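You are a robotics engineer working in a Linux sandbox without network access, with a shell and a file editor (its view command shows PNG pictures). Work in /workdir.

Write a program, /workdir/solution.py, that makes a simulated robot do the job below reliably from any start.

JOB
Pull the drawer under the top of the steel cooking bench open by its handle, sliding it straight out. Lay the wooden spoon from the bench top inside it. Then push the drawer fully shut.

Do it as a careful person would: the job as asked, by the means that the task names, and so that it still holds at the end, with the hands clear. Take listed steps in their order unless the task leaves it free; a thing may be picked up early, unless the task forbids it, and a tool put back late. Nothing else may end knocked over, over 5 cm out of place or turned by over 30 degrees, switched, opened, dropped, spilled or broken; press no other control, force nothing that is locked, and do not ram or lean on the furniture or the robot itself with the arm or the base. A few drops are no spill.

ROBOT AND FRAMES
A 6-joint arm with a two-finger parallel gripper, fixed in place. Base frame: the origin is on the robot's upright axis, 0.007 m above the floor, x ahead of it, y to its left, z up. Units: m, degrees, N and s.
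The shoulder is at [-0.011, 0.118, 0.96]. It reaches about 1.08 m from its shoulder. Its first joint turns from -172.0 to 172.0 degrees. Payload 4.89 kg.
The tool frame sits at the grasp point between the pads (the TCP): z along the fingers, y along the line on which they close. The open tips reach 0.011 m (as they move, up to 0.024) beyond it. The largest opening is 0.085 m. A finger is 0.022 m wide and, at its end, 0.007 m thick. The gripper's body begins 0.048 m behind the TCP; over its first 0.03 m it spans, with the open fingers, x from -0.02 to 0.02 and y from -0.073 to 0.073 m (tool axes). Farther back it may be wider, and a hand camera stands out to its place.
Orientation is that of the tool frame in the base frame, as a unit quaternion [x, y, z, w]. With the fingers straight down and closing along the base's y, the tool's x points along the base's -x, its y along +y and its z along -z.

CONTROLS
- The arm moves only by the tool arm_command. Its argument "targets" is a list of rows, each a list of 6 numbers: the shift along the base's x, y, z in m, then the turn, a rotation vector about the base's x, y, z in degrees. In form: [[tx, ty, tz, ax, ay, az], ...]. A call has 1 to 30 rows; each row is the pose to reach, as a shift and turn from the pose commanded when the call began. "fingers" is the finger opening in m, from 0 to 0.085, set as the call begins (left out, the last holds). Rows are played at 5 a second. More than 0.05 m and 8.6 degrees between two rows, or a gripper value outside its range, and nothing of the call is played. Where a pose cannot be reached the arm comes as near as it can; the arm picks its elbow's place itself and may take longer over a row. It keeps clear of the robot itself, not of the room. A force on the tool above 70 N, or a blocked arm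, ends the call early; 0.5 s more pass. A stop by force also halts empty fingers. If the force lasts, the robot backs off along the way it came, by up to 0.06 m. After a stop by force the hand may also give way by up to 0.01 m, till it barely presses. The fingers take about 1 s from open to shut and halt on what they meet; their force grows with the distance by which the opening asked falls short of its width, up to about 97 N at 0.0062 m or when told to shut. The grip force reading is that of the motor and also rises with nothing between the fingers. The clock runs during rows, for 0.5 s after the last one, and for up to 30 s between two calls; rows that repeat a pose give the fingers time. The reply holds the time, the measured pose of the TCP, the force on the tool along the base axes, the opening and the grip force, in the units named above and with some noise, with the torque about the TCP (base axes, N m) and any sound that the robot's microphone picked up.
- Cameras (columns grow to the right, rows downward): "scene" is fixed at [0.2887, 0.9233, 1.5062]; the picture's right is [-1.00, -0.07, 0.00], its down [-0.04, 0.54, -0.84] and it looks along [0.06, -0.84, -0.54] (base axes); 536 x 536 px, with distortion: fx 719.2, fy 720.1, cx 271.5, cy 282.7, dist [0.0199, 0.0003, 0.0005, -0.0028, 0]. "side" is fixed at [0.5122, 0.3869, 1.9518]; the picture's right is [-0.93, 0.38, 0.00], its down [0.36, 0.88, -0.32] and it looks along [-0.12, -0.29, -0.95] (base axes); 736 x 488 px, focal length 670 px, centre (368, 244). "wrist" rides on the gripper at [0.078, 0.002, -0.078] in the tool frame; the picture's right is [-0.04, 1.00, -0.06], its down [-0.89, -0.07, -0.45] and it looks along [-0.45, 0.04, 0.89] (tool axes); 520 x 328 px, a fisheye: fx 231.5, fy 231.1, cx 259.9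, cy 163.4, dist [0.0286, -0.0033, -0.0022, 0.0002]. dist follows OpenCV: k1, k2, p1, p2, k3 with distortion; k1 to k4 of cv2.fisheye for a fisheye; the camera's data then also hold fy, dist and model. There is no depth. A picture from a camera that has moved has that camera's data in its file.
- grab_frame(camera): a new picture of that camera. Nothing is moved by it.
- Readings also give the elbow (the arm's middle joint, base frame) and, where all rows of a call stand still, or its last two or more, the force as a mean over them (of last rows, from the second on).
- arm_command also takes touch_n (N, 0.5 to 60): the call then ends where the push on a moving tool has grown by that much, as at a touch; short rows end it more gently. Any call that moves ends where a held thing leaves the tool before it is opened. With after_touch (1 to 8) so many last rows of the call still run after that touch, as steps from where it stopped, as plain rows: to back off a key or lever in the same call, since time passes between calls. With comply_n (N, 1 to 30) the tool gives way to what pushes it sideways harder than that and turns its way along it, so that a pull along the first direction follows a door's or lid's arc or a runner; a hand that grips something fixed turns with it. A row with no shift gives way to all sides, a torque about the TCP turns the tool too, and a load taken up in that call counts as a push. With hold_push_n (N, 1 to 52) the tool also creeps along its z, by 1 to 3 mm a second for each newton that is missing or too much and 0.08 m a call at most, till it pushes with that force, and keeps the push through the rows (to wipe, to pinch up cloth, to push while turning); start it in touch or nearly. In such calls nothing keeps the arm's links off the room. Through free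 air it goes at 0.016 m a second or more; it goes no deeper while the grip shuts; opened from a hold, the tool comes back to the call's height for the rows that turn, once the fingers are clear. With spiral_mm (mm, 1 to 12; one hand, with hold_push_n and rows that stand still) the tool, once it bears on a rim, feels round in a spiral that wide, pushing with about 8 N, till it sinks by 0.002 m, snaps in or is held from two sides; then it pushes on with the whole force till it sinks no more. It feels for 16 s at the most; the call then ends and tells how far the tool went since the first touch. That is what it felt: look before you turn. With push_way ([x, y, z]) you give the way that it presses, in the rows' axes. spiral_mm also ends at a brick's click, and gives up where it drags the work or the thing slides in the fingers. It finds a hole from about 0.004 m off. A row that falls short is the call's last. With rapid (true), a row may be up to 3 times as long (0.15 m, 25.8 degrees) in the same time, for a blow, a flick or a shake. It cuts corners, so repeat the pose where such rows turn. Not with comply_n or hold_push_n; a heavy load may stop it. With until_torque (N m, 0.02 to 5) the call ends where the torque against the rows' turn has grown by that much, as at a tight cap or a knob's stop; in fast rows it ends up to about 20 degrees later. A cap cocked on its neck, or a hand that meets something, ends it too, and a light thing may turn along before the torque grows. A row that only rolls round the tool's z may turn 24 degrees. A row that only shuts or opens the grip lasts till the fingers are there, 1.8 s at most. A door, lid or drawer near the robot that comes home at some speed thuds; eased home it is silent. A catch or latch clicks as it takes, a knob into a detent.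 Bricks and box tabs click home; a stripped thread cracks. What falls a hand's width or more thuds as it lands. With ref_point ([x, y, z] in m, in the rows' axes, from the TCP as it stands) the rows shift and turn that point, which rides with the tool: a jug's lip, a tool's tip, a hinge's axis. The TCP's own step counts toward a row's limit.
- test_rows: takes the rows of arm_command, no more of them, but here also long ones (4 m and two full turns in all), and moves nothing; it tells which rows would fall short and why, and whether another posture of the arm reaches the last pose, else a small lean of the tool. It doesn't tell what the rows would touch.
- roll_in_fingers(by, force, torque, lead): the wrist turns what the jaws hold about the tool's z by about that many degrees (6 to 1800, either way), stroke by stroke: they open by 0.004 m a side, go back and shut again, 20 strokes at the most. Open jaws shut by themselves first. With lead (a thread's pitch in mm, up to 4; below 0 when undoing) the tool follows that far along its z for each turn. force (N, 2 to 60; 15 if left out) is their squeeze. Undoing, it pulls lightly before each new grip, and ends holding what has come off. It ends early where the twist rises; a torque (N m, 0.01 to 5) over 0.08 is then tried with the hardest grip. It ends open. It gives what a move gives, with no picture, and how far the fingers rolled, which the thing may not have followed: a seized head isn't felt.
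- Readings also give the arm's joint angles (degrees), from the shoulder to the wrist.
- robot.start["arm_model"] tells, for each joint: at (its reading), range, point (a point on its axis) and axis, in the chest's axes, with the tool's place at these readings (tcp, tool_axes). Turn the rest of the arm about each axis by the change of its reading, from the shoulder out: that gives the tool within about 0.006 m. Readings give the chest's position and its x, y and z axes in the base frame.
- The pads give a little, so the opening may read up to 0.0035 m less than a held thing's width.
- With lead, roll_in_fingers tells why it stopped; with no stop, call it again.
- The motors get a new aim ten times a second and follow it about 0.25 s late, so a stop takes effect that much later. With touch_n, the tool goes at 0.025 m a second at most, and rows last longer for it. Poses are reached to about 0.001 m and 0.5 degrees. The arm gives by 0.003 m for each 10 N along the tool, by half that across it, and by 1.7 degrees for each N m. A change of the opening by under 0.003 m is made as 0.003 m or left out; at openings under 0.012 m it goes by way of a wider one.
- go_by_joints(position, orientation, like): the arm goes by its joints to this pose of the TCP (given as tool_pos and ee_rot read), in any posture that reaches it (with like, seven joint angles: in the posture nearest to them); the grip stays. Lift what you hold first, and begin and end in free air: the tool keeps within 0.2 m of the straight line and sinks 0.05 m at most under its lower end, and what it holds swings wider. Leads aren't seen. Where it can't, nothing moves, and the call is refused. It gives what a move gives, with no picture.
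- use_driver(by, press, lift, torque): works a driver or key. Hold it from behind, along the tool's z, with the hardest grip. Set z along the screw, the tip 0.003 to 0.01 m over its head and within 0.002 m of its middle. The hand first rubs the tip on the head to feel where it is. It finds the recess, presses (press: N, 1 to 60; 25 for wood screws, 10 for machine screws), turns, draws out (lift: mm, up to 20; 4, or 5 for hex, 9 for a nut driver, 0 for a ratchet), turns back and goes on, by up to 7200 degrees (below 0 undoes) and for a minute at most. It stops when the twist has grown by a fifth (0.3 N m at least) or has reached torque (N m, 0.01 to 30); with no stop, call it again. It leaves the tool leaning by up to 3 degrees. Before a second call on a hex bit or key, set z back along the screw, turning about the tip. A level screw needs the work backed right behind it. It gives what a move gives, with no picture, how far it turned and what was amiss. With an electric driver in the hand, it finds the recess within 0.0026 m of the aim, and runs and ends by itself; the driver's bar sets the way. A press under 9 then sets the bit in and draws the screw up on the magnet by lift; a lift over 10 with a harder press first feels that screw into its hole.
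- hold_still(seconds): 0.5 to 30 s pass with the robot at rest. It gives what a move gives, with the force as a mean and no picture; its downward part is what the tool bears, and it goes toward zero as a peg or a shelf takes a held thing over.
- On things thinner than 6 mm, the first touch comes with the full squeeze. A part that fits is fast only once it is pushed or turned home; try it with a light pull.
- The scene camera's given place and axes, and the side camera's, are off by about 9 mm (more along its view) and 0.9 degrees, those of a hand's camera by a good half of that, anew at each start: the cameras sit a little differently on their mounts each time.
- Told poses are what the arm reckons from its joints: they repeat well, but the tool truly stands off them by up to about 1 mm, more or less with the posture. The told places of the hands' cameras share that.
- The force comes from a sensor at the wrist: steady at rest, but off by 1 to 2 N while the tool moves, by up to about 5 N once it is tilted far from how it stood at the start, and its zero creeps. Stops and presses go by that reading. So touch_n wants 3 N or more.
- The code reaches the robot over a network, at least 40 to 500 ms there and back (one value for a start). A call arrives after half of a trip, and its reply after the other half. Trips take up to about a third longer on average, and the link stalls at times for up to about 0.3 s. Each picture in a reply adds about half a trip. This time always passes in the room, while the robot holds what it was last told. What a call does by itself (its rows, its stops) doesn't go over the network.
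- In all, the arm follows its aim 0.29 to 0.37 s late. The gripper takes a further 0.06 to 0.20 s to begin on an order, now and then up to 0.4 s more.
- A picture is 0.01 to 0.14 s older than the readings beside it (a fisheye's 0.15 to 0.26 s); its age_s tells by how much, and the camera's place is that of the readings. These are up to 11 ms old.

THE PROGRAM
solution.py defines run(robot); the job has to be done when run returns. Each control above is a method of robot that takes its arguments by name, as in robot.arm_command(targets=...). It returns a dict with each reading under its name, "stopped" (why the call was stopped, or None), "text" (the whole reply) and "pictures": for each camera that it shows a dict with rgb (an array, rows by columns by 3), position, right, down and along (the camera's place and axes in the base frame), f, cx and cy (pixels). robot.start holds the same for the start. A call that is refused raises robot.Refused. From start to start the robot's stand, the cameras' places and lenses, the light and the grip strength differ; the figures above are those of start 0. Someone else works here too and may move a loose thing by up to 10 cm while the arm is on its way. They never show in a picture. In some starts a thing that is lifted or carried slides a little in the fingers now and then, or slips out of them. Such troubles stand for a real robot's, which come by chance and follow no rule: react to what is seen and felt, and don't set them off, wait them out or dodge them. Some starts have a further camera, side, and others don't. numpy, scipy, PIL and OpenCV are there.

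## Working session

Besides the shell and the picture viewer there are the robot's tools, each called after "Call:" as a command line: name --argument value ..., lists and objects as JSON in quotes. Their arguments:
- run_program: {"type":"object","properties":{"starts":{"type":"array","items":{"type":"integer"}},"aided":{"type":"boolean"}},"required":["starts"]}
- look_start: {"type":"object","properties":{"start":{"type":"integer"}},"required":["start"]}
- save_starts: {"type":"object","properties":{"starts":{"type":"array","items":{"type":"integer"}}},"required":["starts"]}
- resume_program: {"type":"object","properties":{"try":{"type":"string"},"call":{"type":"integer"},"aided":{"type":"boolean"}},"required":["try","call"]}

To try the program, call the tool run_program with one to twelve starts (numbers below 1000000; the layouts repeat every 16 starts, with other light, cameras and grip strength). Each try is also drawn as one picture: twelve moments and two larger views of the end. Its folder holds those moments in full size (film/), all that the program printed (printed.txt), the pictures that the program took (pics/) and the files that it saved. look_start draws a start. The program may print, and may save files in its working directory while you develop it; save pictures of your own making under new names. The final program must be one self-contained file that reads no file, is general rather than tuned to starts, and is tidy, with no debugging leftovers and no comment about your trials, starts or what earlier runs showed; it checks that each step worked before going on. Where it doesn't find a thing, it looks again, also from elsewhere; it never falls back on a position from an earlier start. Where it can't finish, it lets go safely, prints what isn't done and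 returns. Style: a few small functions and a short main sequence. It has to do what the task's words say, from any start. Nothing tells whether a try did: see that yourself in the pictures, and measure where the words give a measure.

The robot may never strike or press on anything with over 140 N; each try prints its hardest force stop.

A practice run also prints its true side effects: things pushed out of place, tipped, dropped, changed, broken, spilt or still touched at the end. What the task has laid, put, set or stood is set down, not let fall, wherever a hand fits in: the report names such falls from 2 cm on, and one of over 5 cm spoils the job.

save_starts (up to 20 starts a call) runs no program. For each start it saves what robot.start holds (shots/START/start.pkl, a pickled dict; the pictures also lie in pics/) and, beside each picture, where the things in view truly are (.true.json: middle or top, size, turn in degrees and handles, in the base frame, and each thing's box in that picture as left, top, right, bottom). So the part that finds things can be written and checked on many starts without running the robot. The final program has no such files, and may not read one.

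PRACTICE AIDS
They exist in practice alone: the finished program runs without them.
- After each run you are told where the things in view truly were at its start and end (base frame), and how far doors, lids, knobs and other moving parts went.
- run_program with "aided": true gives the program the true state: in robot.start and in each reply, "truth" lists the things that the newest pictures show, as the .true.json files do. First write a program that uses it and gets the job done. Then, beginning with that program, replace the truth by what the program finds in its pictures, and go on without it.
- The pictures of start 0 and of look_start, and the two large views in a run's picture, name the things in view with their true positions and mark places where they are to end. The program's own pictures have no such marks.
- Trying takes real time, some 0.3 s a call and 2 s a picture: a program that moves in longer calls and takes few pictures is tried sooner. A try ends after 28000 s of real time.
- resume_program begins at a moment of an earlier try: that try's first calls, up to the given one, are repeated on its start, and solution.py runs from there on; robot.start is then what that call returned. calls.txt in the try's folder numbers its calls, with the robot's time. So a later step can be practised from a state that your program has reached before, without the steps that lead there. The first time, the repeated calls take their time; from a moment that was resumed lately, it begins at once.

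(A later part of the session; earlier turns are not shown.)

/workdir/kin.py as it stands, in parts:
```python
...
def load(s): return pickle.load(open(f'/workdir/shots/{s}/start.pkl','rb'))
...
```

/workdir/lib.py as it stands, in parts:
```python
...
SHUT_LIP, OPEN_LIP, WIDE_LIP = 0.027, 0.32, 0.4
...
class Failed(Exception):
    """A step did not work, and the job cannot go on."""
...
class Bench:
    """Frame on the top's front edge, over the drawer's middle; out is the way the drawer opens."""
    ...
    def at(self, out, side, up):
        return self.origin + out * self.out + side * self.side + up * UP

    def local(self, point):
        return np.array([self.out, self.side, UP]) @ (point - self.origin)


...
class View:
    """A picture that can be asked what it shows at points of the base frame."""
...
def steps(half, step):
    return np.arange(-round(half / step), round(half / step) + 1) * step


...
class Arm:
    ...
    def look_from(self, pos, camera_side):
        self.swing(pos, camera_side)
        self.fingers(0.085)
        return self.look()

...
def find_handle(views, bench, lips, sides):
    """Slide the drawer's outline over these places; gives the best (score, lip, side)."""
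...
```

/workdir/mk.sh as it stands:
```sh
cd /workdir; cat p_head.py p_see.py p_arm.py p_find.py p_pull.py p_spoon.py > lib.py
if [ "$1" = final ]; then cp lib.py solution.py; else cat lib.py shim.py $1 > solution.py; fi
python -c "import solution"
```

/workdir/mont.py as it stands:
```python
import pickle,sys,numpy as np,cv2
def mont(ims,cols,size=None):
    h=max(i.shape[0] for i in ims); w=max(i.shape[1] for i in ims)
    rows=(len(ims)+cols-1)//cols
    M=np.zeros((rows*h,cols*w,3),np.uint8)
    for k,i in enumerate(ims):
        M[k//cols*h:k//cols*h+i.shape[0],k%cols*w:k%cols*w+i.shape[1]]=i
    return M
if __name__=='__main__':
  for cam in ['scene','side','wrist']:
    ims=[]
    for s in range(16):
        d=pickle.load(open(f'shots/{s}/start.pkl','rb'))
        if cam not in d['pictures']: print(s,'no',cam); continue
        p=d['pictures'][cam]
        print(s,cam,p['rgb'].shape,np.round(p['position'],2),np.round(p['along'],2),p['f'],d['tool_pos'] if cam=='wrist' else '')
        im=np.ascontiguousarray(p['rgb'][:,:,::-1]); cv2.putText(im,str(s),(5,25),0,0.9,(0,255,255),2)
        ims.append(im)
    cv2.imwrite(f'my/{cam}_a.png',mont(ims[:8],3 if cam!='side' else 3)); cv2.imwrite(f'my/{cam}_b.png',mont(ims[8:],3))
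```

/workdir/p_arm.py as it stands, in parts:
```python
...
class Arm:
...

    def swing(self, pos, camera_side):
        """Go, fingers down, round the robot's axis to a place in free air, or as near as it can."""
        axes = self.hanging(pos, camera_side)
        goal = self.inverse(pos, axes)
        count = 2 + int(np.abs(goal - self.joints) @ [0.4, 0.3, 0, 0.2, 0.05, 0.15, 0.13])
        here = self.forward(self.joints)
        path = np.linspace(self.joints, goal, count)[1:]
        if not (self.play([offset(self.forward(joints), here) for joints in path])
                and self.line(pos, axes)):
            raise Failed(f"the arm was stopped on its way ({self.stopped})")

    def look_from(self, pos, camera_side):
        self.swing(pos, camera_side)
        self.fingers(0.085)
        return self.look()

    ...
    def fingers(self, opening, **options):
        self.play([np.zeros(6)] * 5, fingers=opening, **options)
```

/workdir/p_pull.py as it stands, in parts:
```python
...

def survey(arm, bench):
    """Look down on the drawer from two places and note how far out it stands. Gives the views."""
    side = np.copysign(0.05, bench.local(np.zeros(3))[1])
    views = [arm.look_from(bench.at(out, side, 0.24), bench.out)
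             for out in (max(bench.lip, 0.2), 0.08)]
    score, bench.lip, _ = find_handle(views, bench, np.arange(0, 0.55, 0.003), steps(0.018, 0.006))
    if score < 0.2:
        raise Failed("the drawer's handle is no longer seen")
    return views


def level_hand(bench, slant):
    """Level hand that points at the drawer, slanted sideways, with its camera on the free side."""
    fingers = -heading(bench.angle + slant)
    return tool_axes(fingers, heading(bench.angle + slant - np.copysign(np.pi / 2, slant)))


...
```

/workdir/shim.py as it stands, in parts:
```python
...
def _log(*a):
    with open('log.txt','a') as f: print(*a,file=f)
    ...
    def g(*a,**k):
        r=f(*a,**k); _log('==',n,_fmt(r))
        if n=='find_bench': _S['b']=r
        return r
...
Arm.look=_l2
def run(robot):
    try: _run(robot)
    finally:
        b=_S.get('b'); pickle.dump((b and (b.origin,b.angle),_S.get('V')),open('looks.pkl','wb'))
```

```bash
cd /workdir && python - <<'E'
s=open('p_arm.py').read()
s=s.replace("def swing(self, pos, camera_side):","def swing(self, pos, camera_side, **options):").replace("for joints in path])\n","for joints in path], **options)\n").replace('''        self.swing(pos, camera_side)
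        self.fingers(0.085)
''','''        self.swing(pos, camera_side, fingers=0.085)
''')
open('p_arm.py','w').write(s)
E
sh mk.sh
```

```text
(no output)
```

Call:
run_program --starts '[122,119,114]'

```text
start 122: the program ran to its end; ended at 145 s after 53 calls; force stops 0; side effects: none; picture: runs/015_start122/film.png
truly, at the start (base frame, m): cooking bench drawer middle [0.061, -0.746, 0.762], slid to 0.0 (shut 0.0, open 0.495); wooden spoon middle [0.008, -0.683, 0.91], turned -131.0 degrees
truly, at the end (base frame, m): cooking bench drawer middle [0.326, -0.441, 0.762], slid to 0.4037 (shut 0.0, open 0.495); wooden spoon middle [0.008, -0.683, 0.91], turned -131.0 degrees; cooking bench drawer inside top [0.241, -0.538, 0.72], turned 139.0 degrees; right hot plate heat dial middle [0.24, -0.943, 0.944], turned to 210.0 degrees (shut 210.0, open 0.0)
truly, parts that move: cooking bench drawer slides from 0 (shut) to 495 (open) mm: 0 at the start, 0 to 403.7 on the way, 403.7 at the end; right hot plate heat dial turns from 210 (shut) to 0 (open) degrees: 210 at the start, 210 to 210 on the way, 210 at the end; left hot plate heat dial turns from 210 (shut) to 0 (open) degrees: 210 at the start, 210 to 210 on the way, 210 at the end
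Stopped: the arm did not reach its place (stopped in row 6: the arm was blocked; the commanded pose is now the measured one). Not done: pull the drawer open, lay the spoon in it, push the drawer shut.

start 119: the program ran to its end; ended at 139 s after 52 calls; force stops 0; side effects: none; picture: runs/015_start119/film.png
truly, at the start (base frame, m): cooking bench drawer middle [0.883, -0.44, 0.758], slid to 0.0394 (shut 0.0, open 0.495); wooden spoon middle [0.839, -0.512, 0.906], turned -50.0 degrees; noodle bowl middle [0.529, -0.76, 0.94], turned -81.0 degrees
truly, at the end (base frame, m): cooking bench drawer middle [0.666, -0.183, 0.758], slid to 0.3763 (shut 0.0, open 0.495); wooden spoon middle [0.839, -0.512, 0.906], turned -50.0 degrees; cooking bench drawer inside top [0.748, -0.281, 0.717], turned -140.0 degrees
truly, parts that move: cooking bench drawer slides from 0 (shut) to 495 (open) mm: 39.4 at the start, 39.1 to 377.1 on the way, 376.3 at the end; right hot plate heat dial turns from 210 (shut) to 0 (open) degrees: 210 at the start, 210 to 210 on the way, 210 at the end; left hot plate heat dial turns from 210 (shut) to 0 (open) degrees: 210 at the start, 210 to 210 on the way, 210 at the end
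Stopped: the arm did not reach its place (stopped in row 6: the arm was blocked (hand on something outside); the commanded pose is now the measured one). Not done: pull the drawer open, lay the spoon in it, push the drawer shut.

start 114: the program ran to its end; ended at 137 s after 53 calls; force stops 0; side effects: none; picture: runs/015_start114/film.png
truly, at the start (base frame, m): cooking bench drawer middle [0.699, -0.551, 0.765], slid to 0.0928 (shut 0.0, open 0.495); wooden spoon middle [0.613, -0.625, 0.913], turned -94.0 degrees; cooking bench drawer inside top [0.69, -0.679, 0.723], turned 176.0 degrees
truly, at the end (base frame, m): cooking bench drawer middle [0.723, -0.241, 0.765], slid to 0.4041 (shut 0.0, open 0.495); wooden spoon middle [0.613, -0.625, 0.913], turned -94.0 degrees; cooking bench drawer inside top [0.713, -0.369, 0.723], turned 176.0 degrees; right hot plate heat dial middle [0.954, -0.695, 0.948], turned to 210.0 degrees (shut 210.0, open 0.0)
truly, parts that move: cooking bench drawer slides from 0 (shut) to 495 (open) mm: 92.8 at the start, 92.8 to 404.1 on the way, 404.1 at the end; right hot plate heat dial turns from 210 (shut) to 0 (open) degrees: 210 at the start, 210 to 210 on the way, 210 at the end; left hot plate heat dial turns from 210 (shut) to 0 (open) degrees: 210 at the start, 210 to 210 on the way, 210 at the end
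Stopped: the arm did not reach its place (stopped in row 6: the arm was blocked (hand on something outside); the commanded pose is now the measured one). Not done: pull the drawer open, lay the spoon in it, push the drawer shut.
```

```bash
cd /workdir && tail -34 runs/015_start122/log.txt | cut -c1-240; tail -16 runs/015_start119/log.txt | cut -c1-240;  tail -16 runs/015_start114/log.txt | cut -c1-240
```

```text
54.9 move<feel_top [ 0.2006 -0.7012  0.9959] F [ 0.1 -0.2  0.1] gap 0.0 [-90  31  71 102  90 -15]
== find_bench Bench([ 0.1657 -0.6174  0.9005] 48.8 0.033)
== plan_pull -0.1000 0.7854 0.4000
60.0 swing<pull_drawer [ 0.1333 -0.1002  0.1496] F [-1.1 -0.7 -0.4] gap 0.0 [-77  20  81 100  90  54]
61.1 swing<pull_drawer [ 0.133  -0.1002  0.1496] F [-0.9 -0.1  0. ] gap 0.0 [-77  20  80 100  90  54]
66.1 change_posture<pull_drawer [ 0.1326 -0.0999  0.1496] F [-0.3  0.5 -1. ] gap 0.0 [ -72   11  114   36 -104  -90]
67.4 move<pull_drawer [ 0.1233 -0.1     0.1005] F [-0.3  0.4 -0.6] gap 0.0 [ -73   16  117   43 -103  -90]
69.5 move<grip_handle [ 0.1187 -0.1001 -0.0614] F [-0.8  0.5  0. ] gap 0.0448 [ -74   37  120   67 -103  -90]
71.1 move<grip_handle [ 0.0821 -0.0998 -0.0603] F [-0.3  0.2 -0.8] gap 0.0448 [-78  37 119  66 -98 -90]
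76.2 feel<grip_handle [ 0.0336 -0.1    -0.0616] F [-0.2  0.8 -1. ] gap 0.0448 [-83  39 116  64 -93 -90]
78.7 fingers<grip_handle [ 0.0337 -0.1    -0.0617] F [-0.1  1.6  0.5] gap 0.0241 [-83  39 116  64 -93 -90]
== grip_handle True
81.0 pull_drawer<open_drawer [ 0.0638 -0.1    -0.0612] F [-2.1  1.  -0.9] gap 0.0241 [-80  38 117  64 -96 -90]
86.9 pull_drawer<open_drawer [ 0.4009 -0.0987 -0.0609] F [-1.8  4.8  2.2] gap 0.0244 [ -36   37  118   62 -138  -88]
89.2 fingers<pull_drawer [ 0.4004 -0.1005 -0.0616] F [-0.7  0.6 -0.9] gap 0.04 [ -37   36  118   59 -136  -87]
90.5 move<pull_drawer [ 0.4407 -0.1001 -0.0616] F [-0.9  0.8 -0.6] gap 0.04 [ -31   37  114   57 -141  -86]
92.9 move<pull_drawer [ 0.4408 -0.0999  0.1384] F [-0.7  0.3 -1.3] gap 0.04 [ -31   16  108   28 -141  -86]
96.0 move<pull_drawer [ 0.1323 -0.1002  0.1499] F [-0.1  0.4 -1.4] gap 0.04 [ -72   11  114   35 -104  -90]
101.5 change_posture<pull_drawer [ 0.133  -0.0999  0.1498] F [ 0.   0.1 -0.1] gap 0.04 [-77  19  81 100  90  54]
107.2 swing<look_from [0.4011 0.0499 0.239 ] F [-0.7 -0.7 -0.4] gap 0.0851 [-58 -10 100  89  90  73]
108.3 swing<look_from [0.4006 0.0502 0.2402] F [-0.2 -0.5  0. ] gap 0.0851 [-58 -10 100  89  90  73]
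114.7 swing<look_from [0.0793 0.0499 0.2402] F [ 0.2 -0.2 -0.2] gap 0.0851 [-92   4  86  90  90  40]
115.8 swing<look_from [0.0805 0.0495 0.2403] F [-0.  -0.1  0.3] gap 0.0851 [-92   4  86  90  90  40]
== find_handle 0.4695 0.0330 -0.0120
== plan_pull -0.1000 0.7854 0.4000
120.4 swing<pull_drawer [ 0.1336 -0.0998  0.1503] F [-0.2 -0.1  0. ] gap 0.0851 [-77  19  80 100  90  54]
121.5 swing<pull_drawer [ 0.1334 -0.0995  0.1505] F [-0.2  0.1  0. ] gap 0.0851 [-77  19  81 100  90  54]
126.8 change_posture<pull_drawer [ 0.1332 -0.0999  0.1499] F [-0.2  0.4 -0.5] gap 0.0851 [ -72   11  114   35 -104  -90]
128.2 move<pull_drawer [ 0.1234 -0.0997  0.0998] F [-0.7  0.5 -0.2] gap 0.0851 [ -73   16  117   43 -103  -90]
130.2 move<grip_handle [ 0.118  -0.101  -0.0232] F [-0.2  0.6 -0.6] gap 0.044 [ -74   31  120   62 -102  -90] the wrist leant on something, up to 53 N stops so far: 1 stopped in row 6: the arm was blocked; the commanded pose is now the meas
132.5 fingers<let_go [ 0.118  -0.1009 -0.0232] F [-0.3  0.7 -0.5] gap 0.0599 [ -74   31  120   61 -102  -90] stops so far: 1
135.6 feel<let_go [ 0.1535 -0.0649 -0.0226] F [-0.5  0.1 -1. ] gap 0.0599 [ -72   28  128   65 -104  -90] the wrist leant on something, up to 6 N stops so far: 1
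142.5 feel<let_go [ 0.1536 -0.0652  0.1241] F [-0.4  0.  -1.2] gap 0.0599 [ -72    9  122   40 -104  -90] the wrist leant on something, up to 5 N stops so far: 1
144.5 feel<let_go [ 0.1535 -0.0653  0.1488] F [-0.6  1.  -1. ] gap 0.0599 [ -72    6  120   36 -104  -90] stops so far: 1
98.7 change_posture<pull_drawer [ 0.1659 -0.0001  0.1496] F [ 0.4 -0.2 -0.1] gap 0.04 [-31  24  75  99  90  18]
103.1 swing<look_from [0.4025 0.0501 0.2407] F [ 0.4 -0.   0. ] gap 0.0853 [-28  -9  99  90  90  22]
104.2 swing<look_from [0.4022 0.0503 0.2395] F [0.1 0.  0.3] gap 0.0853 [-27  -9  99  90  90  22]
111.2 swing<look_from [0.0806 0.0494 0.2396] F [ 0.4 -1.   0.3] gap 0.0853 [-37  32  49  81  90  12]
112.5 swing<look_from [0.0793 0.0502 0.2408] F [ 0.6 -0.2  0.2] gap 0.0853 [-37  32  49  81  90  12]
== find_handle 0.4616 0.0360 -0.0180
== plan_pull -0.0000 0.4363 0.4000
116.3 swing<pull_drawer [0.1363 0.     0.1497] F [ 0.2 -0.3  0.1] gap 0.0853 [-32  27  70  97  90  18]
117.4 swing<pull_drawer [ 0.1363 -0.0001  0.1496] F [ 0.2 -0.3  0.5] gap 0.0853 [-32  27  70  97  90  18]
121.9 change_posture<pull_drawer [0.1363 0.0001 0.1501] F [-2.7  1.3 -4. ] gap 0.0853 [-36  15 109  35 -78 -90]
123.3 move<pull_drawer [ 0.1256 -0.0002  0.1   ] F [-2.3  1.4 -3.8] gap 0.0853 [-36  21 111  42 -78 -90]
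125.3 move<grip_handle [ 0.1224  0.0002 -0.0083] F [-2.6  2.2 -4. ] gap 0.0445 [-36  33 114  57 -78 -90] the wrist leant on something, up to 46 N stops so far: 1 stopped in row 6: the arm was blocked (hand on something outside); the command
127.6 fingers<let_go [ 0.1225  0.0003 -0.008 ] F [-2.1  1.8 -4.2] gap 0.0605 [-36  33 114  57 -78 -90] stops so far: 1
130.8 feel<let_go [ 0.1677  0.0217 -0.0083] F [-2.6  1.3 -4.5] gap 0.0605 [-38  29 122  61 -76 -90] stops so far: 1
137.8 feel<let_go [0.168  0.0218 0.1378] F [-2.3  1.6 -4.3] gap 0.0605 [-38  12 116  38 -76 -90] stops so far: 1
139.3 feel<let_go [0.1679 0.0218 0.1522] F [-2.7  1.2 -4.4] gap 0.0605 [-38  10 115  36 -76 -90] stops so far: 1
98.4 change_posture<pull_drawer [ 0.22   -0.0599  0.1498] F [ 0.3 -0.4 -0.3] gap 0.0403 [-30  38  51  90  90  64]
102.6 swing<look_from [0.3996 0.0503 0.2408] F [ 0.3 -0.2 -0.6] gap 0.0851 [-19  17  71  87  90  74]
103.6 swing<look_from [0.3992 0.049  0.2399] F [ 0.  -0.6 -0.4] gap 0.0851 [-19  17  70  87  90  75]
109.4 swing<look_from [0.0798 0.0503 0.2401] F [ 0.7  0.1 -0.1] gap 0.0851 [-44  32  49  81  90  50]
110.3 swing<look_from [0.0799 0.0503 0.2399] F [ 0.5 -0.2 -0.1] gap 0.0851 [-44  31  50  81  90  50]
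== find_handle 0.4545 0.0270 -0.0180
== plan_pull -0.0600 0.6981 0.4000
114.3 swing<pull_drawer [ 0.1276 -0.0613  0.1495] F [ 0.  -0.2  0.1] gap 0.0851 [-36  45  40  85  90  57]
115.3 swing<pull_drawer [ 0.1261 -0.0596  0.1511] F [ 0.1 -0.3 -0.5] gap 0.0851 [-36  44  41  85  90  58]
120.3 change_posture<pull_drawer [ 0.127  -0.06    0.1498] F [1.5 0.5 2.6] gap 0.0851 [ -29   32   83   25 -115  -90]
121.6 move<pull_drawer [ 0.1165 -0.0599  0.0999] F [1.5 1.3 3. ] gap 0.0851 [ -30   35   86   32 -114  -90]
123.5 move<grip_handle [ 0.1138 -0.0606 -0.0147] F [1.8 0.7 2.7] gap 0.0441 [ -30   45   89   44 -114  -90] the wrist leant on something, up to 65 N stops so far: 1 stopped in row 6: the arm was blocked (hand on something outside); the comm
125.7 fingers<let_go [ 0.114  -0.0608 -0.0141] F [2.  0.7 2.8] gap 0.0598 [ -30   45   89   44 -114  -90] the wrist leant on something, up to 18 N stops so far: 1
128.7 feel<let_go [ 0.1515 -0.0287 -0.0132] F [2.2 1.1 2.4] gap 0.0598 [ -28   41   97   48 -116  -90] the wrist leant on something, up to 36 N hardest press of base, trunk or arm so far: 33 N stops so far: 1
135.4 feel<let_go [ 0.1523 -0.028   0.1334] F [2.1 0.9 2.3] gap 0.0598 [ -28   28   92   30 -116  -90] the wrist leant on something, up to 19 N hardest press of base, trunk or arm so far: 33 N stops so far: 1
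136.6 feel<let_go [ 0.1524 -0.0279  0.1432] F [2.3 1.3 2.4] gap 0.0598 [ -28   28   91   28 -116  -90] hardest press of base, trunk or arm so far: 33 N stops so far: 1
```

View /workdir/runs/015_start119/film.png

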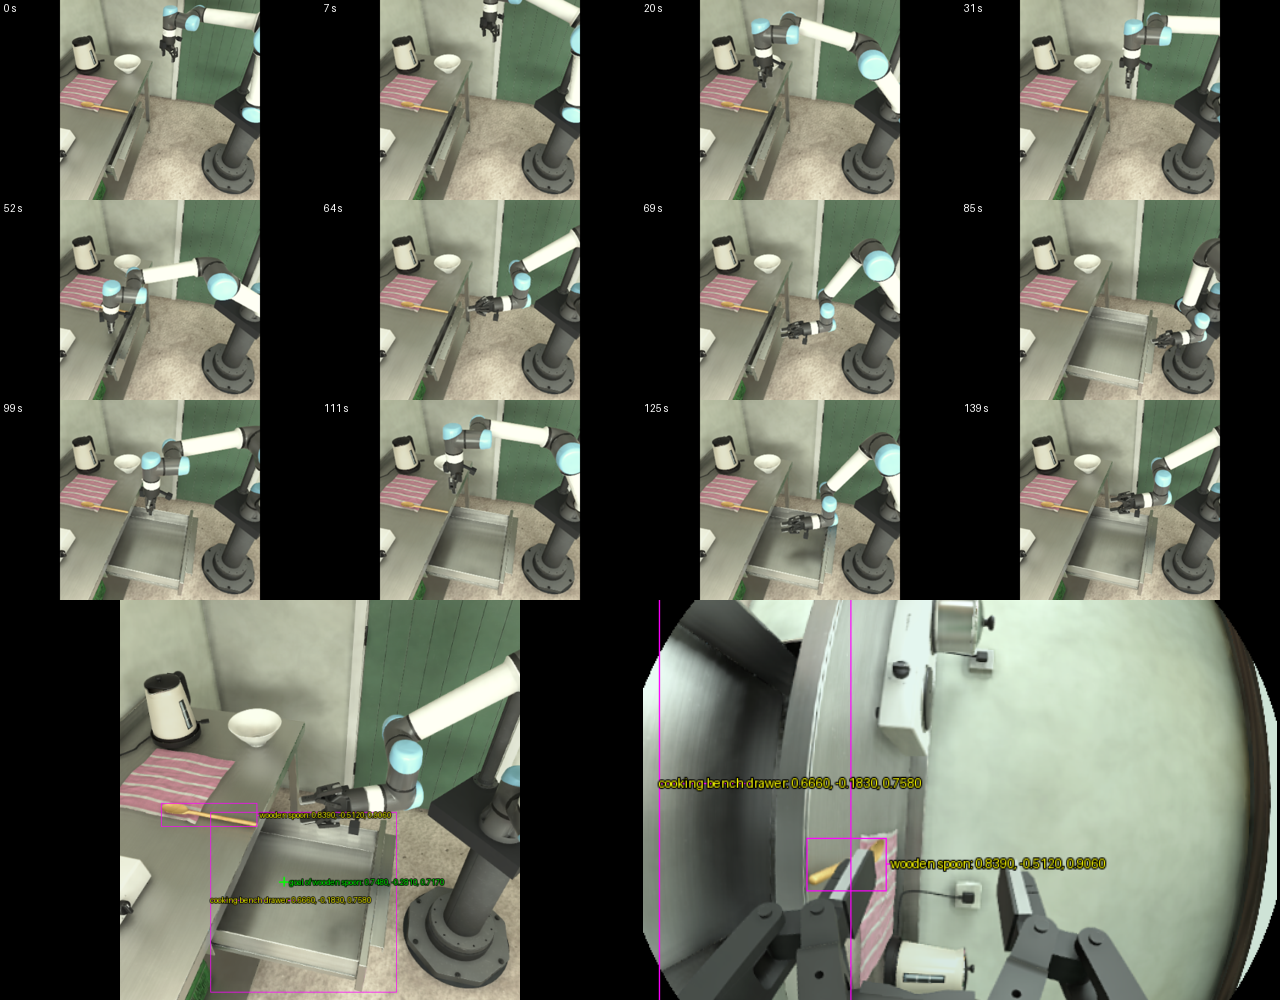

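```bash
cd /workdir && python - <<'E'
from lib import *; import pickle,time
from mont import mont
np.set_printoptions(suppress=True,precision=2,linewidth=200)
ims=[]
for s in (122,119,114):
    B,V=pickle.load(open(f'runs/015_start{s}/looks.pkl','rb')); vs=[View(v[2]) for v in V]; b=Bench(*B)
    print(s,[np.round(find_handle(vs[-2:-1],b,c+steps(0.03,0.003),steps(0.018,0.006)),3).tolist() for c in (0.22,0.28,0.34,0.4,0.46)])
    ims+=[v.picture['rgb'][:,:,::-1] for v in vs[-2:]]
cv2.imwrite('my/z.png',mont(ims[::2]+ims[1::2],3))
E
```

```text
122 [[0.228, 0.19, -0.012], [0.164, 0.265, -0.018], [0.262, 0.346, 0.006], [0.662, 0.397, 0.0], [0.187, 0.445, 0.012]]
119 [[0.246, 0.19, -0.012], [0.167, 0.265, -0.018], [0.28, 0.361, -0.006], [0.67, 0.406, -0.006], [0.174, 0.466, 0.0]]
114 [[0.255, 0.19, -0.006], [0.193, 0.265, -0.012], [0.272, 0.349, 0.018], [0.832, 0.4, 0.0], [0.198, 0.451, 0.006]]
```

View /workdir/my/z.png

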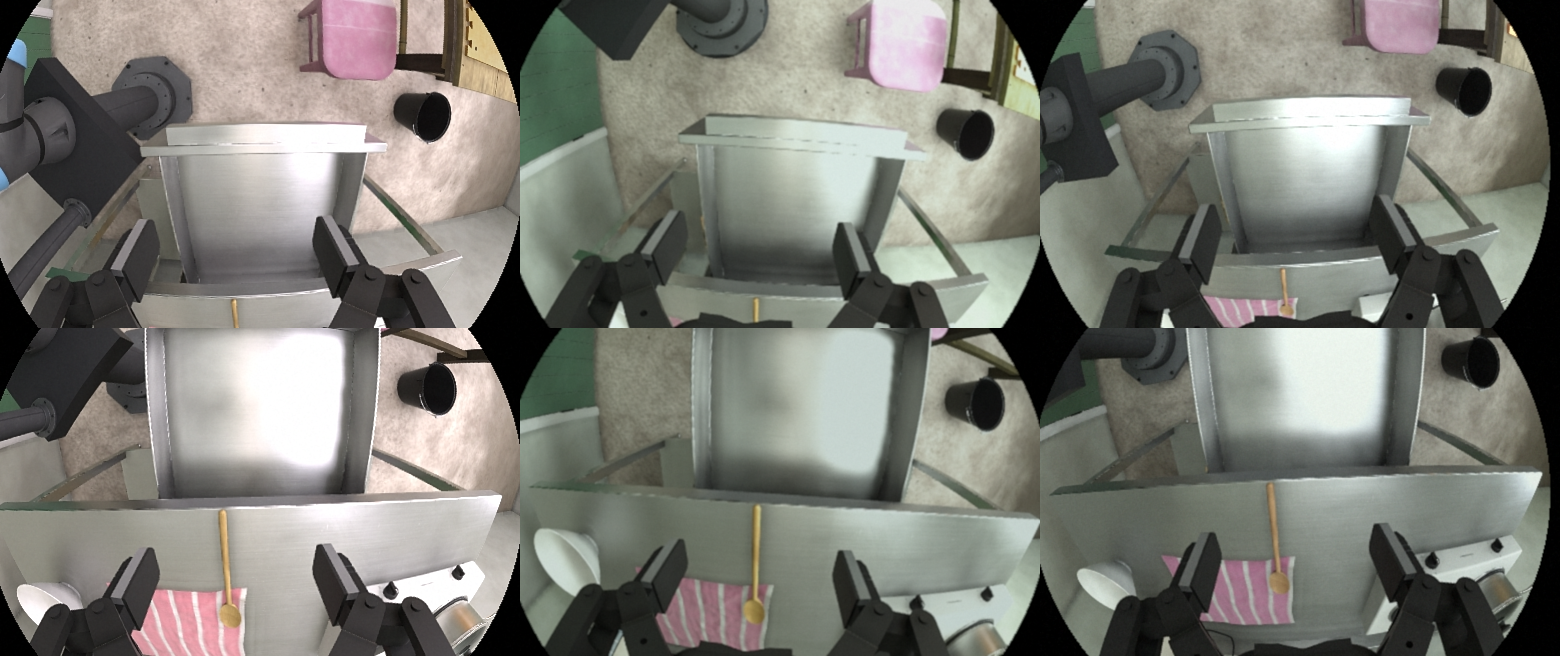

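```bash
cd /workdir && python - <<'E'
s=open('p_pull.py').read()
a=s.index('def survey'); b=s.index('def level_hand')
s=s[:a]+'''def see_lip(arm, bench):
    """How far out the handle stands: look where the hand left it, then ever nearer the bench."""
    side, found = np.copysign(0.05, bench.local(np.zeros(3))[1]), []
    for out in np.r_[np.arange(bench.lip, SHUT_LIP - 0.03, -0.08), 0.0]:
        view = arm.look_from(bench.at(out + 0.05, side, 0.22), bench.out)
        lips = np.arange(max(out - 0.06, 0.0), out + 0.1, 0.002)
        found.append(find_handle([view], bench, lips, steps(0.018, 0.006)))
        if found[-1][0] > 0.38:
            break
    score, lip, _ = max(found)
    if score < 0.25:
        raise Failed("the drawer's handle is no longer seen")
    return lip


'''+s[b:]
s=s.replace('''        survey(arm, bench)
''','''        bench.lip = see_lip(arm, bench)
''')
open('p_pull.py','w').write(s)
E
sh mk.sh
```

```text
(no output)
```

Call:
run_program --starts '[122,119,114]'

```text
start 122: the program ran to its end; ended at 201 s after 78 calls; force stops 0; side effects: none; picture: runs/016_start122/film.png
truly, at the start (base frame, m): cooking bench drawer middle [0.061, -0.746, 0.762], slid to 0.0 (shut 0.0, open 0.495); wooden spoon middle [0.008, -0.683, 0.91], turned -131.0 degrees
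truly, at the end (base frame, m): cooking bench drawer middle [0.061, -0.746, 0.762], slid to -0.0 (shut 0.0, open 0.495); wooden spoon middle [0.033, -0.765, 0.728], turned 174.0 degrees
truly, parts that move: cooking bench drawer slides from 0 (shut) to 495 (open) mm: 0 at the start, 0 to 367.1 on the way, -0 at the end; right hot plate heat dial turns from 210 (shut) to 0 (open) degrees: 210 at the start, 210 to 210 on the way, 210 at the end; left hot plate heat dial turns from 210 (shut) to 0 (open) degrees: 210 at the start, 210 to 210 on the way, 210 at the end
Done: the spoon lies in the drawer, and the drawer is shut.

start 119: the program ran to its end; ended at 203 s after 78 calls; force stops 0; side effects: none; picture: runs/016_start119/film.png
truly, at the start (base frame, m): cooking bench drawer middle [0.883, -0.44, 0.758], slid to 0.0394 (shut 0.0, open 0.495); wooden spoon middle [0.839, -0.512, 0.906], turned -50.0 degrees; noodle bowl middle [0.529, -0.76, 0.94], turned -81.0 degrees
truly, at the end (base frame, m): cooking bench drawer middle [0.908, -0.47, 0.758], slid to -0.0 (shut 0.0, open 0.495); wooden spoon middle [0.928, -0.514, 0.725], turned -104.0 degrees
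truly, parts that move: cooking bench drawer slides from 0 (shut) to 495 (open) mm: 39.4 at the start, -0 to 375.3 on the way, -0 at the end; right hot plate heat dial turns from 210 (shut) to 0 (open) degrees: 210 at the start, 210 to 210 on the way, 210 at the end; left hot plate heat dial turns from 210 (shut) to 0 (open) degrees: 210 at the start, 210 to 210 on the way, 210 at the end
Done: the spoon lies in the drawer, and the drawer is shut.

start 114: the program ran to its end; ended at 189 s after 77 calls; force stops 0; side effects: none; picture: runs/016_start114/film.png
truly, at the start (base frame, m): cooking bench drawer middle [0.699, -0.551, 0.765], slid to 0.0928 (shut 0.0, open 0.495); wooden spoon middle [0.613, -0.625, 0.913], turned -94.0 degrees; cooking bench drawer inside top [0.69, -0.679, 0.723], turned 176.0 degrees
truly, at the end (base frame, m): cooking bench drawer middle [0.692, -0.644, 0.765], slid to -0.0 (shut 0.0, open 0.495); wooden spoon middle [0.686, -0.679, 0.731], turned -148.0 degrees
truly, parts that move: cooking bench drawer slides from 0 (shut) to 495 (open) mm: 92.8 at the start, -0 to 370.2 on the way, -0 at the end; right hot plate heat dial turns from 210 (shut) to 0 (open) degrees: 210 at the start, 210 to 210 on the way, 210 at the end; left hot plate heat dial turns from 210 (shut) to 0 (open) degrees: 210 at the start, 210 to 210 on the way, 210 at the end
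Done: the spoon lies in the drawer, and the drawer is shut.
```

```bash
cd /workdir && tail -52 runs/016_start119/log.txt | cut -c1-175; grep -h "==" runs/016_start122/log.txt | tail -16;  grep -h "==" runs/016_start114/log.txt | tail -16
```

```text
99.1 change_posture<pull_drawer [0.1663 0.     0.15  ] F [ 0.6 -0.2 -0.5] gap 0.0395 [-31  23  76  99  90  19]
104.5 swing<look_from [0.451  0.0498 0.2202] F [-0.2 -0.1  0.3] gap 0.0853 [-25 -14 106  92  90  25]
105.7 swing<look_from [0.4517 0.0501 0.2202] F [-0.5 -0.3  0.3] gap 0.0853 [-25 -14 106  92  90  25]
== find_handle 0.7564 0.4037 0.0000
113.1 swing<look_from [0.1117 0.0434 0.2488] F [ 0.5 -0.  -0.1] gap 0.0853 [-36  28  55  83  90  14]
114.7 swing<look_from [0.0803 0.0504 0.2394] F [0.  0.  0.2] gap 0.0853 [-37  32  50  82  90  13]
115.8 swing<look_from [0.0806 0.0493 0.2404] F [0.3 0.3 0.5] gap 0.0853 [-37  32  50  82  90  13]
== match_spoon Spoon(0.94 [ 0.8297 -0.5084  0.9066] 130.0)
== match_spoon Spoon(0.12 [ 0.7821 -0.3841  0.7286] 90.0)
== fit_spoon Spoon(0.94 [ 0.8302 -0.5082  0.9066] 129.4)
== locate_spoon Spoon(0.94 [ 0.8302 -0.5082  0.9066] 129.4)
120.4 swing<look_from [-0.0604  0.0758  0.1094] F [0.2 0.1 0.3] gap 0.0853 [-41  55  29  84  90   9]
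121.5 swing<look_from [-0.0594  0.0758  0.1098] F [ 0.8 -0.3  0.7] gap 0.0853 [-41  55  28  83  90  10]
== match_spoon Spoon(0.90 [ 0.8302 -0.5082  0.9066] 130.0)
== fit_spoon Spoon(0.93 [ 0.8321 -0.508   0.9066] 129.6)
123.7 move<straddle_stem [-0.0607  0.0742  0.0545] F [ 0.2 -0.1  0.5] gap 0.0452 [-41  54  38  92  90   9]
125.8 feel<straddle_stem [-0.0609  0.0741  0.0296] F [0.2 0.1 0.3] gap 0.0452 [-41  55  40  95  90  10]
127.7 fingers<straddle_stem [-0.061   0.0741  0.0298] F [ 0.4 -0.2  0.4] gap 0.0452 [-41  55  40  95  90  10]
== stem_offset 0.0023
129.3 move<straddle_stem [-0.0606  0.0725  0.0299] F [0.5 0.1 0.4] gap 0.0452 [-41  55  40  95  90  10]
131.7 fingers<straddle_stem [-0.0606  0.0723  0.0299] F [0.3 0.4 0.4] gap 0.0245 [-41  55  40  95  90  10]
134.2 feel<straddle_stem [-0.0604  0.0723  0.0244] F [-0.3 -0.1  1.1] gap 0.0245 [-41  55  41  96  90  10] stopped in row 9: the force on the tool changed by as much as was as
135.4 move<straddle_stem [-0.0604  0.0723  0.0257] F [-0.3  0.1  0.4] gap 0.0245 [-41  55  41  96  90  10]
== straddle_stem True
137.3 pinch_and_tip<stow_spoon [-0.0568  0.0721  0.0356] F [-0.3 -0.2 -0.2] gap 0.0125 [-40  49  52 108  91  10]
138.7 pinch_and_tip<stow_spoon [-0.0607  0.0724  0.0508] F [ 0.3  0.3 -0.4] gap 0.0125 [-41  52  44  99  91  10]
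142.8 lay_spoon<stow_spoon [ 0.2219 -0.0655  0.0504] F [-0.1  0.1 -0.6] gap 0.0125 [-24  26  87 114  91  81]
145.5 lay_spoon<stow_spoon [ 0.2222 -0.0656 -0.1128] F [ 0.2 -0.2  0.1] gap 0.0125 [-23  38  95 134  92  81]
150.3 feel<lay_spoon [ 0.2219 -0.0655 -0.1516] F [0.3 0.7 1.6] gap 0.0125 [-23  42  96 138  93  82] stopped in row 20: the force on the tool changed by as much as was asked; t
151.4 move<lay_spoon [ 0.2221 -0.065  -0.1504] F [1.5 0.7 3.3] gap 0.0125 [-23  42  96 138  92  82]
154.0 fingers<lay_spoon [ 0.2222 -0.066  -0.1513] F [0.  0.  0.4] gap 0.0348 [-23  42  96 138  92  81]
== lay_spoon True
156.7 stow_spoon [ 0.2222 -0.0658  0.1105] F [-0.3 -0.4  0.1] gap 0.0348 [-23  23  82 105  92  81]
162.7 swing<look_from [0.08   0.0507 0.2397] F [ 0.4 -0.5  0.6] gap 0.0848 [-37  32  49  81  90  12]
163.9 swing<look_from [0.0804 0.05   0.2398] F [ 0.  -0.4  0.1] gap 0.0848 [-37  32  50  82  90  12]
== match_spoon Spoon(0.57 [ 0.6857 -0.1964  0.9066] 75.0)
== match_spoon Spoon(0.88 [ 0.6801 -0.2281  0.7286] 75.0)
== fit_spoon Spoon(0.88 [ 0.6823 -0.2251  0.7286] 75.1)
== locate_spoon Spoon(0.88 [ 0.6823 -0.2251  0.7286] 75.1)
171.9 swing<push_drawer [0.3863 0.0256 0.1609] F [0.1 0.  0.2] gap 0.0848 [-25  -4 106 102  90  24]
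174.2 swing<push_drawer [0.4634 0.0405 0.1205] F [ 0.  -0.1  0.4] gap 0.0848 [-23 -12 119 107  90  27]
175.4 swing<push_drawer [0.4634 0.0396 0.1196] F [-0.1 -0.3  0.7] gap 0.0848 [-22 -12 119 107  90  28]
177.5 move<push_drawer [ 0.4638  0.0402 -0.0414] F [0.7 0.2 0.6] gap 0.0 [-17   2 143 159  99  31]
181.6 feel<push_drawer [ 0.4042  0.04   -0.0421] F [ 2.6 -0.4 -0.2] gap 0.0 [-22   8 137 159  98  27]
188.0 push_drawer<shut_drawer [ 0.0872  0.0401 -0.0425] F [ 2.1 -0.5 -0.7] gap 0.0 [-35  35  94 145  94  14]
193.2 feel<push_drawer [ 0.0467  0.0399 -0.0421] F [3.7 1.1 0.6] gap 0.0 [-36  39  86 141  94  14] heard: click stopped in row 22: the force on the tool changed by as much as 
194.5 move<push_drawer [ 0.0862  0.0402 -0.0418] F [-0.2  0.1  0.7] gap 0.0 [-35  35  94 146  94  14]
196.9 move<push_drawer [0.1263 0.0398 0.1375] F [-0.5  0.  -0.1] gap 0.0 [-34  19  89 124  95  15]
== push_drawer None
201.0 swing<look_from [0.0787 0.05   0.221 ] F [-0.1 -0.2  0.2] gap 0.0853 [-37  32  52  84  90  12]
202.2 swing<look_from [0.0788 0.0502 0.2199] F [ 0.4  0.  -0.1] gap 0.0853 [-37  32  53  84  90  13]
== find_handle 0.5251 0.0280 0.0000
== find_handle 0.6354 0.3987 0.0000
== match_spoon Spoon(0.87 [ 0.0133 -0.6764  0.9093] 50.0)
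== match_spoon Spoon(0.33 [ 0.0272 -0.5273  0.7313] 90.0)
== fit_spoon Spoon(0.94 [ 0.0111 -0.677   0.9093] 48.3)
== locate_spoon Spoon(0.94 [ 0.0111 -0.677   0.9093] 48.3)
== match_spoon Spoon(0.87 [ 0.0111 -0.677   0.9093] 50.0)
== fit_spoon Spoon(0.93 [ 0.0105 -0.6793  0.9093] 48.5)
== stem_offset 0.0018
== straddle_stem True
== lay_spoon True
== match_spoon Spoon(0.55 [ 0.3013 -0.4784  0.9093] 355.0)
== match_spoon Spoon(0.83 [ 0.2852 -0.4853  0.7313] 355.0)
== fit_spoon Spoon(0.87 [ 0.2805 -0.4836  0.7313] 353.7)
== locate_spoon Spoon(0.87 [ 0.2805 -0.4836  0.7313] 353.7)
== push_drawer None
== find_handle 0.6184 0.0300 -0.0060
== find_handle 0.7788 0.4007 0.0000
== match_spoon Spoon(0.92 [ 0.6127 -0.617   0.9125] 85.0)
== match_spoon Spoon(0.01 [ 0.5334 -0.5374  0.7345] 340.0)
== fit_spoon Spoon(0.90 [ 0.6132 -0.6185  0.9125] 85.4)
== locate_spoon Spoon(0.90 [ 0.6132 -0.6185  0.9125] 85.4)
== match_spoon Spoon(0.92 [ 0.6132 -0.6185  0.9125] 85.0)
== fit_spoon Spoon(0.91 [ 0.6136 -0.6207  0.9125] 85.6)
== stem_offset -0.0002
== straddle_stem True
== lay_spoon True
== match_spoon Spoon(0.46 [ 0.7387 -0.281   0.9125] 30.0)
== match_spoon Spoon(0.76 [ 0.7134 -0.3034  0.7345] 30.0)
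== fit_spoon Spoon(0.76 [ 0.7144 -0.3009  0.7345] 31.4)
== locate_spoon Spoon(0.76 [ 0.7144 -0.3009  0.7345] 31.4)
== push_drawer None
== find_handle 0.5749 0.0300 0.0060
```

View /workdir/runs/016_start122/film.png

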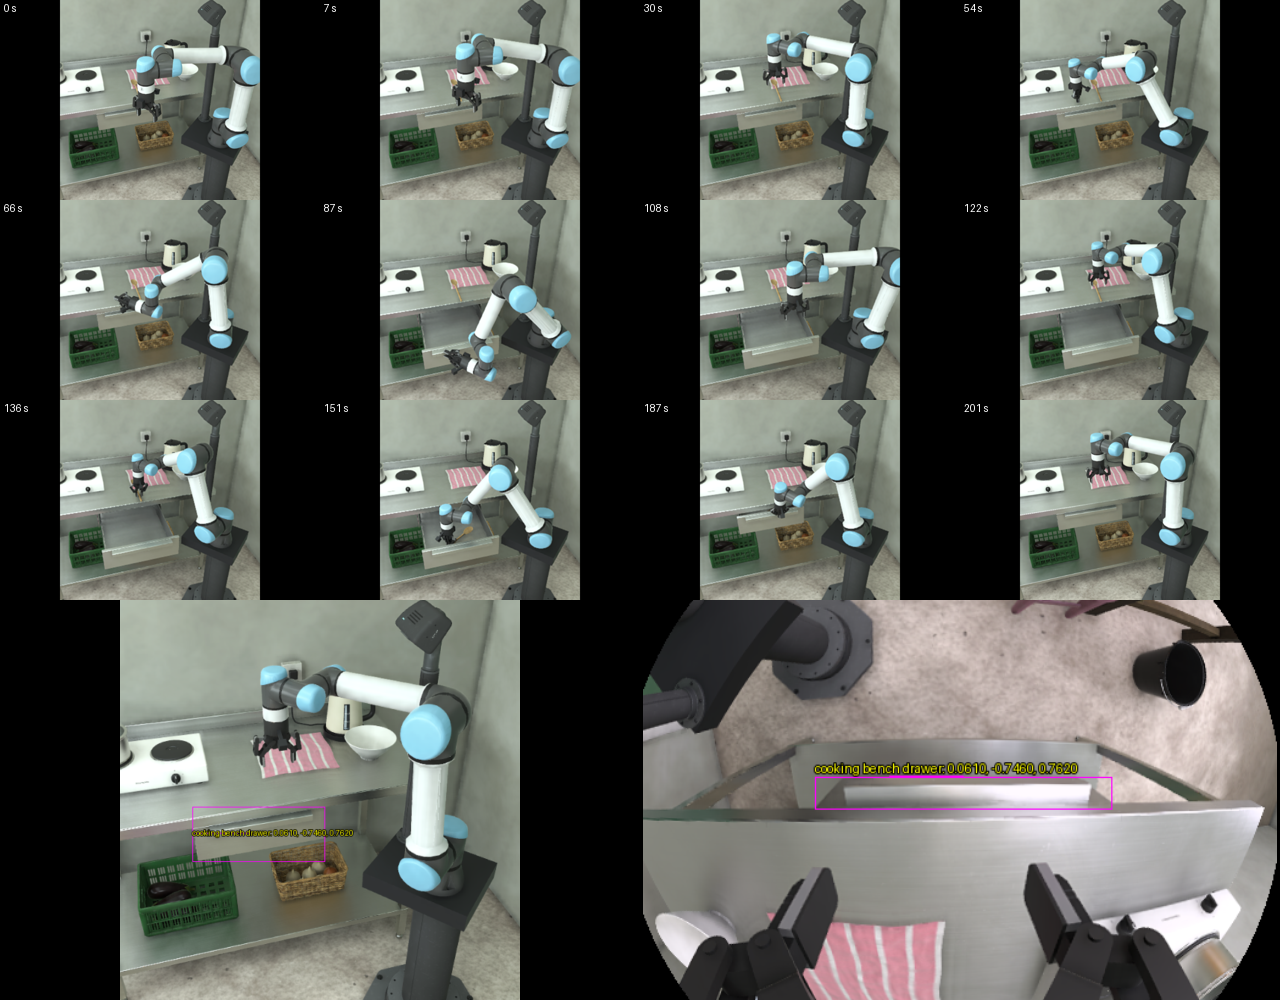

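```bash
cd /workdir && python - <<'E'
s=open('shim.py').read()
s=s.replace('''def run(robot):
''','''class _Spy:
    def __init__(s,r): s._r=r
    def __getattr__(s,n): return getattr(s._r,n)
    def grab_frame(s,camera):
        r=s._r.grab_frame(camera=camera); T={t['name']:t for t in r.get('truth',[])}; b=_S.get('b'); o=''
        sp,c=T.get('wooden spoon'),T.get('dish cloth')
        if c: _S.setdefault('c0',c)
        if sp: _S.setdefault('s0',sp)
        if b and sp: o+=f" spoon {b.local(np.array(sp['centre']))} yaw {(sp['yaw']-_S['s0']['yaw']+180)%360-180} tilt {sp.get('tilt')}"
        if b and c: o+=f" cloth {np.linalg.norm(np.subtract(c['centre'],_S['c0']['centre']))*1000:.0f}/{(c['top_z']-b.origin[2])*1000:.0f}"
        if o: _log('TRUE',o)
        return r
def run(robot):
    robot=_Spy(robot)
''')
open('shim.py','w').write(s)
E
sh mk.sh
cat > sm.py <<'E'
import glob,re,sys,os
n=sys.argv[1] if len(sys.argv)>1 else sorted(os.listdir('runs'))[-1][:3]
for d in sorted(glob.glob(f'runs/{n}_*')):
    L=open(d+'/log.txt').read(); g=lambda p: re.findall(p,L)
    f=lambda xs: ','.join(f'{float(x):.2f}'[1:] for x in xs)
    print(d.split('start')[1],'e',f(g(r'find_edge (\S+)')),'h',f(g(r'find_handle (\S+)')),'lip',g(r'find_handle \S+ (\S+)')[-1:][0][:5],'loc',f(g(r'locate_spoon Spoon\((\S+)')),'off',','.join(x if x=='None' else f'{float(x)*1000:.0f}' for x in g(r'== stem_offset (\S+)')),
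      ''.join(x[0][0]+x[1][0]+' ' for x in g(r'== (grip_handle|straddle_stem|lay_spoon) (\w+)')),'gap',','.join(g(r'pinch_and_tip.*gap 0.0(\d+)')[1::2]),'cloth',g(r'cloth (\S+)')[-1:],'push',g(r'feel<push_drawer \[ ?(\S+)')[-1:],g(r'heard: (\w+)'),g(r'leant on something, up to (\d+)'),set(x[:40] for x in g(r'stopped in row \d+: (?!the force on the tool changed)(.*)')) or '')
E
```

```text
(no output)
```

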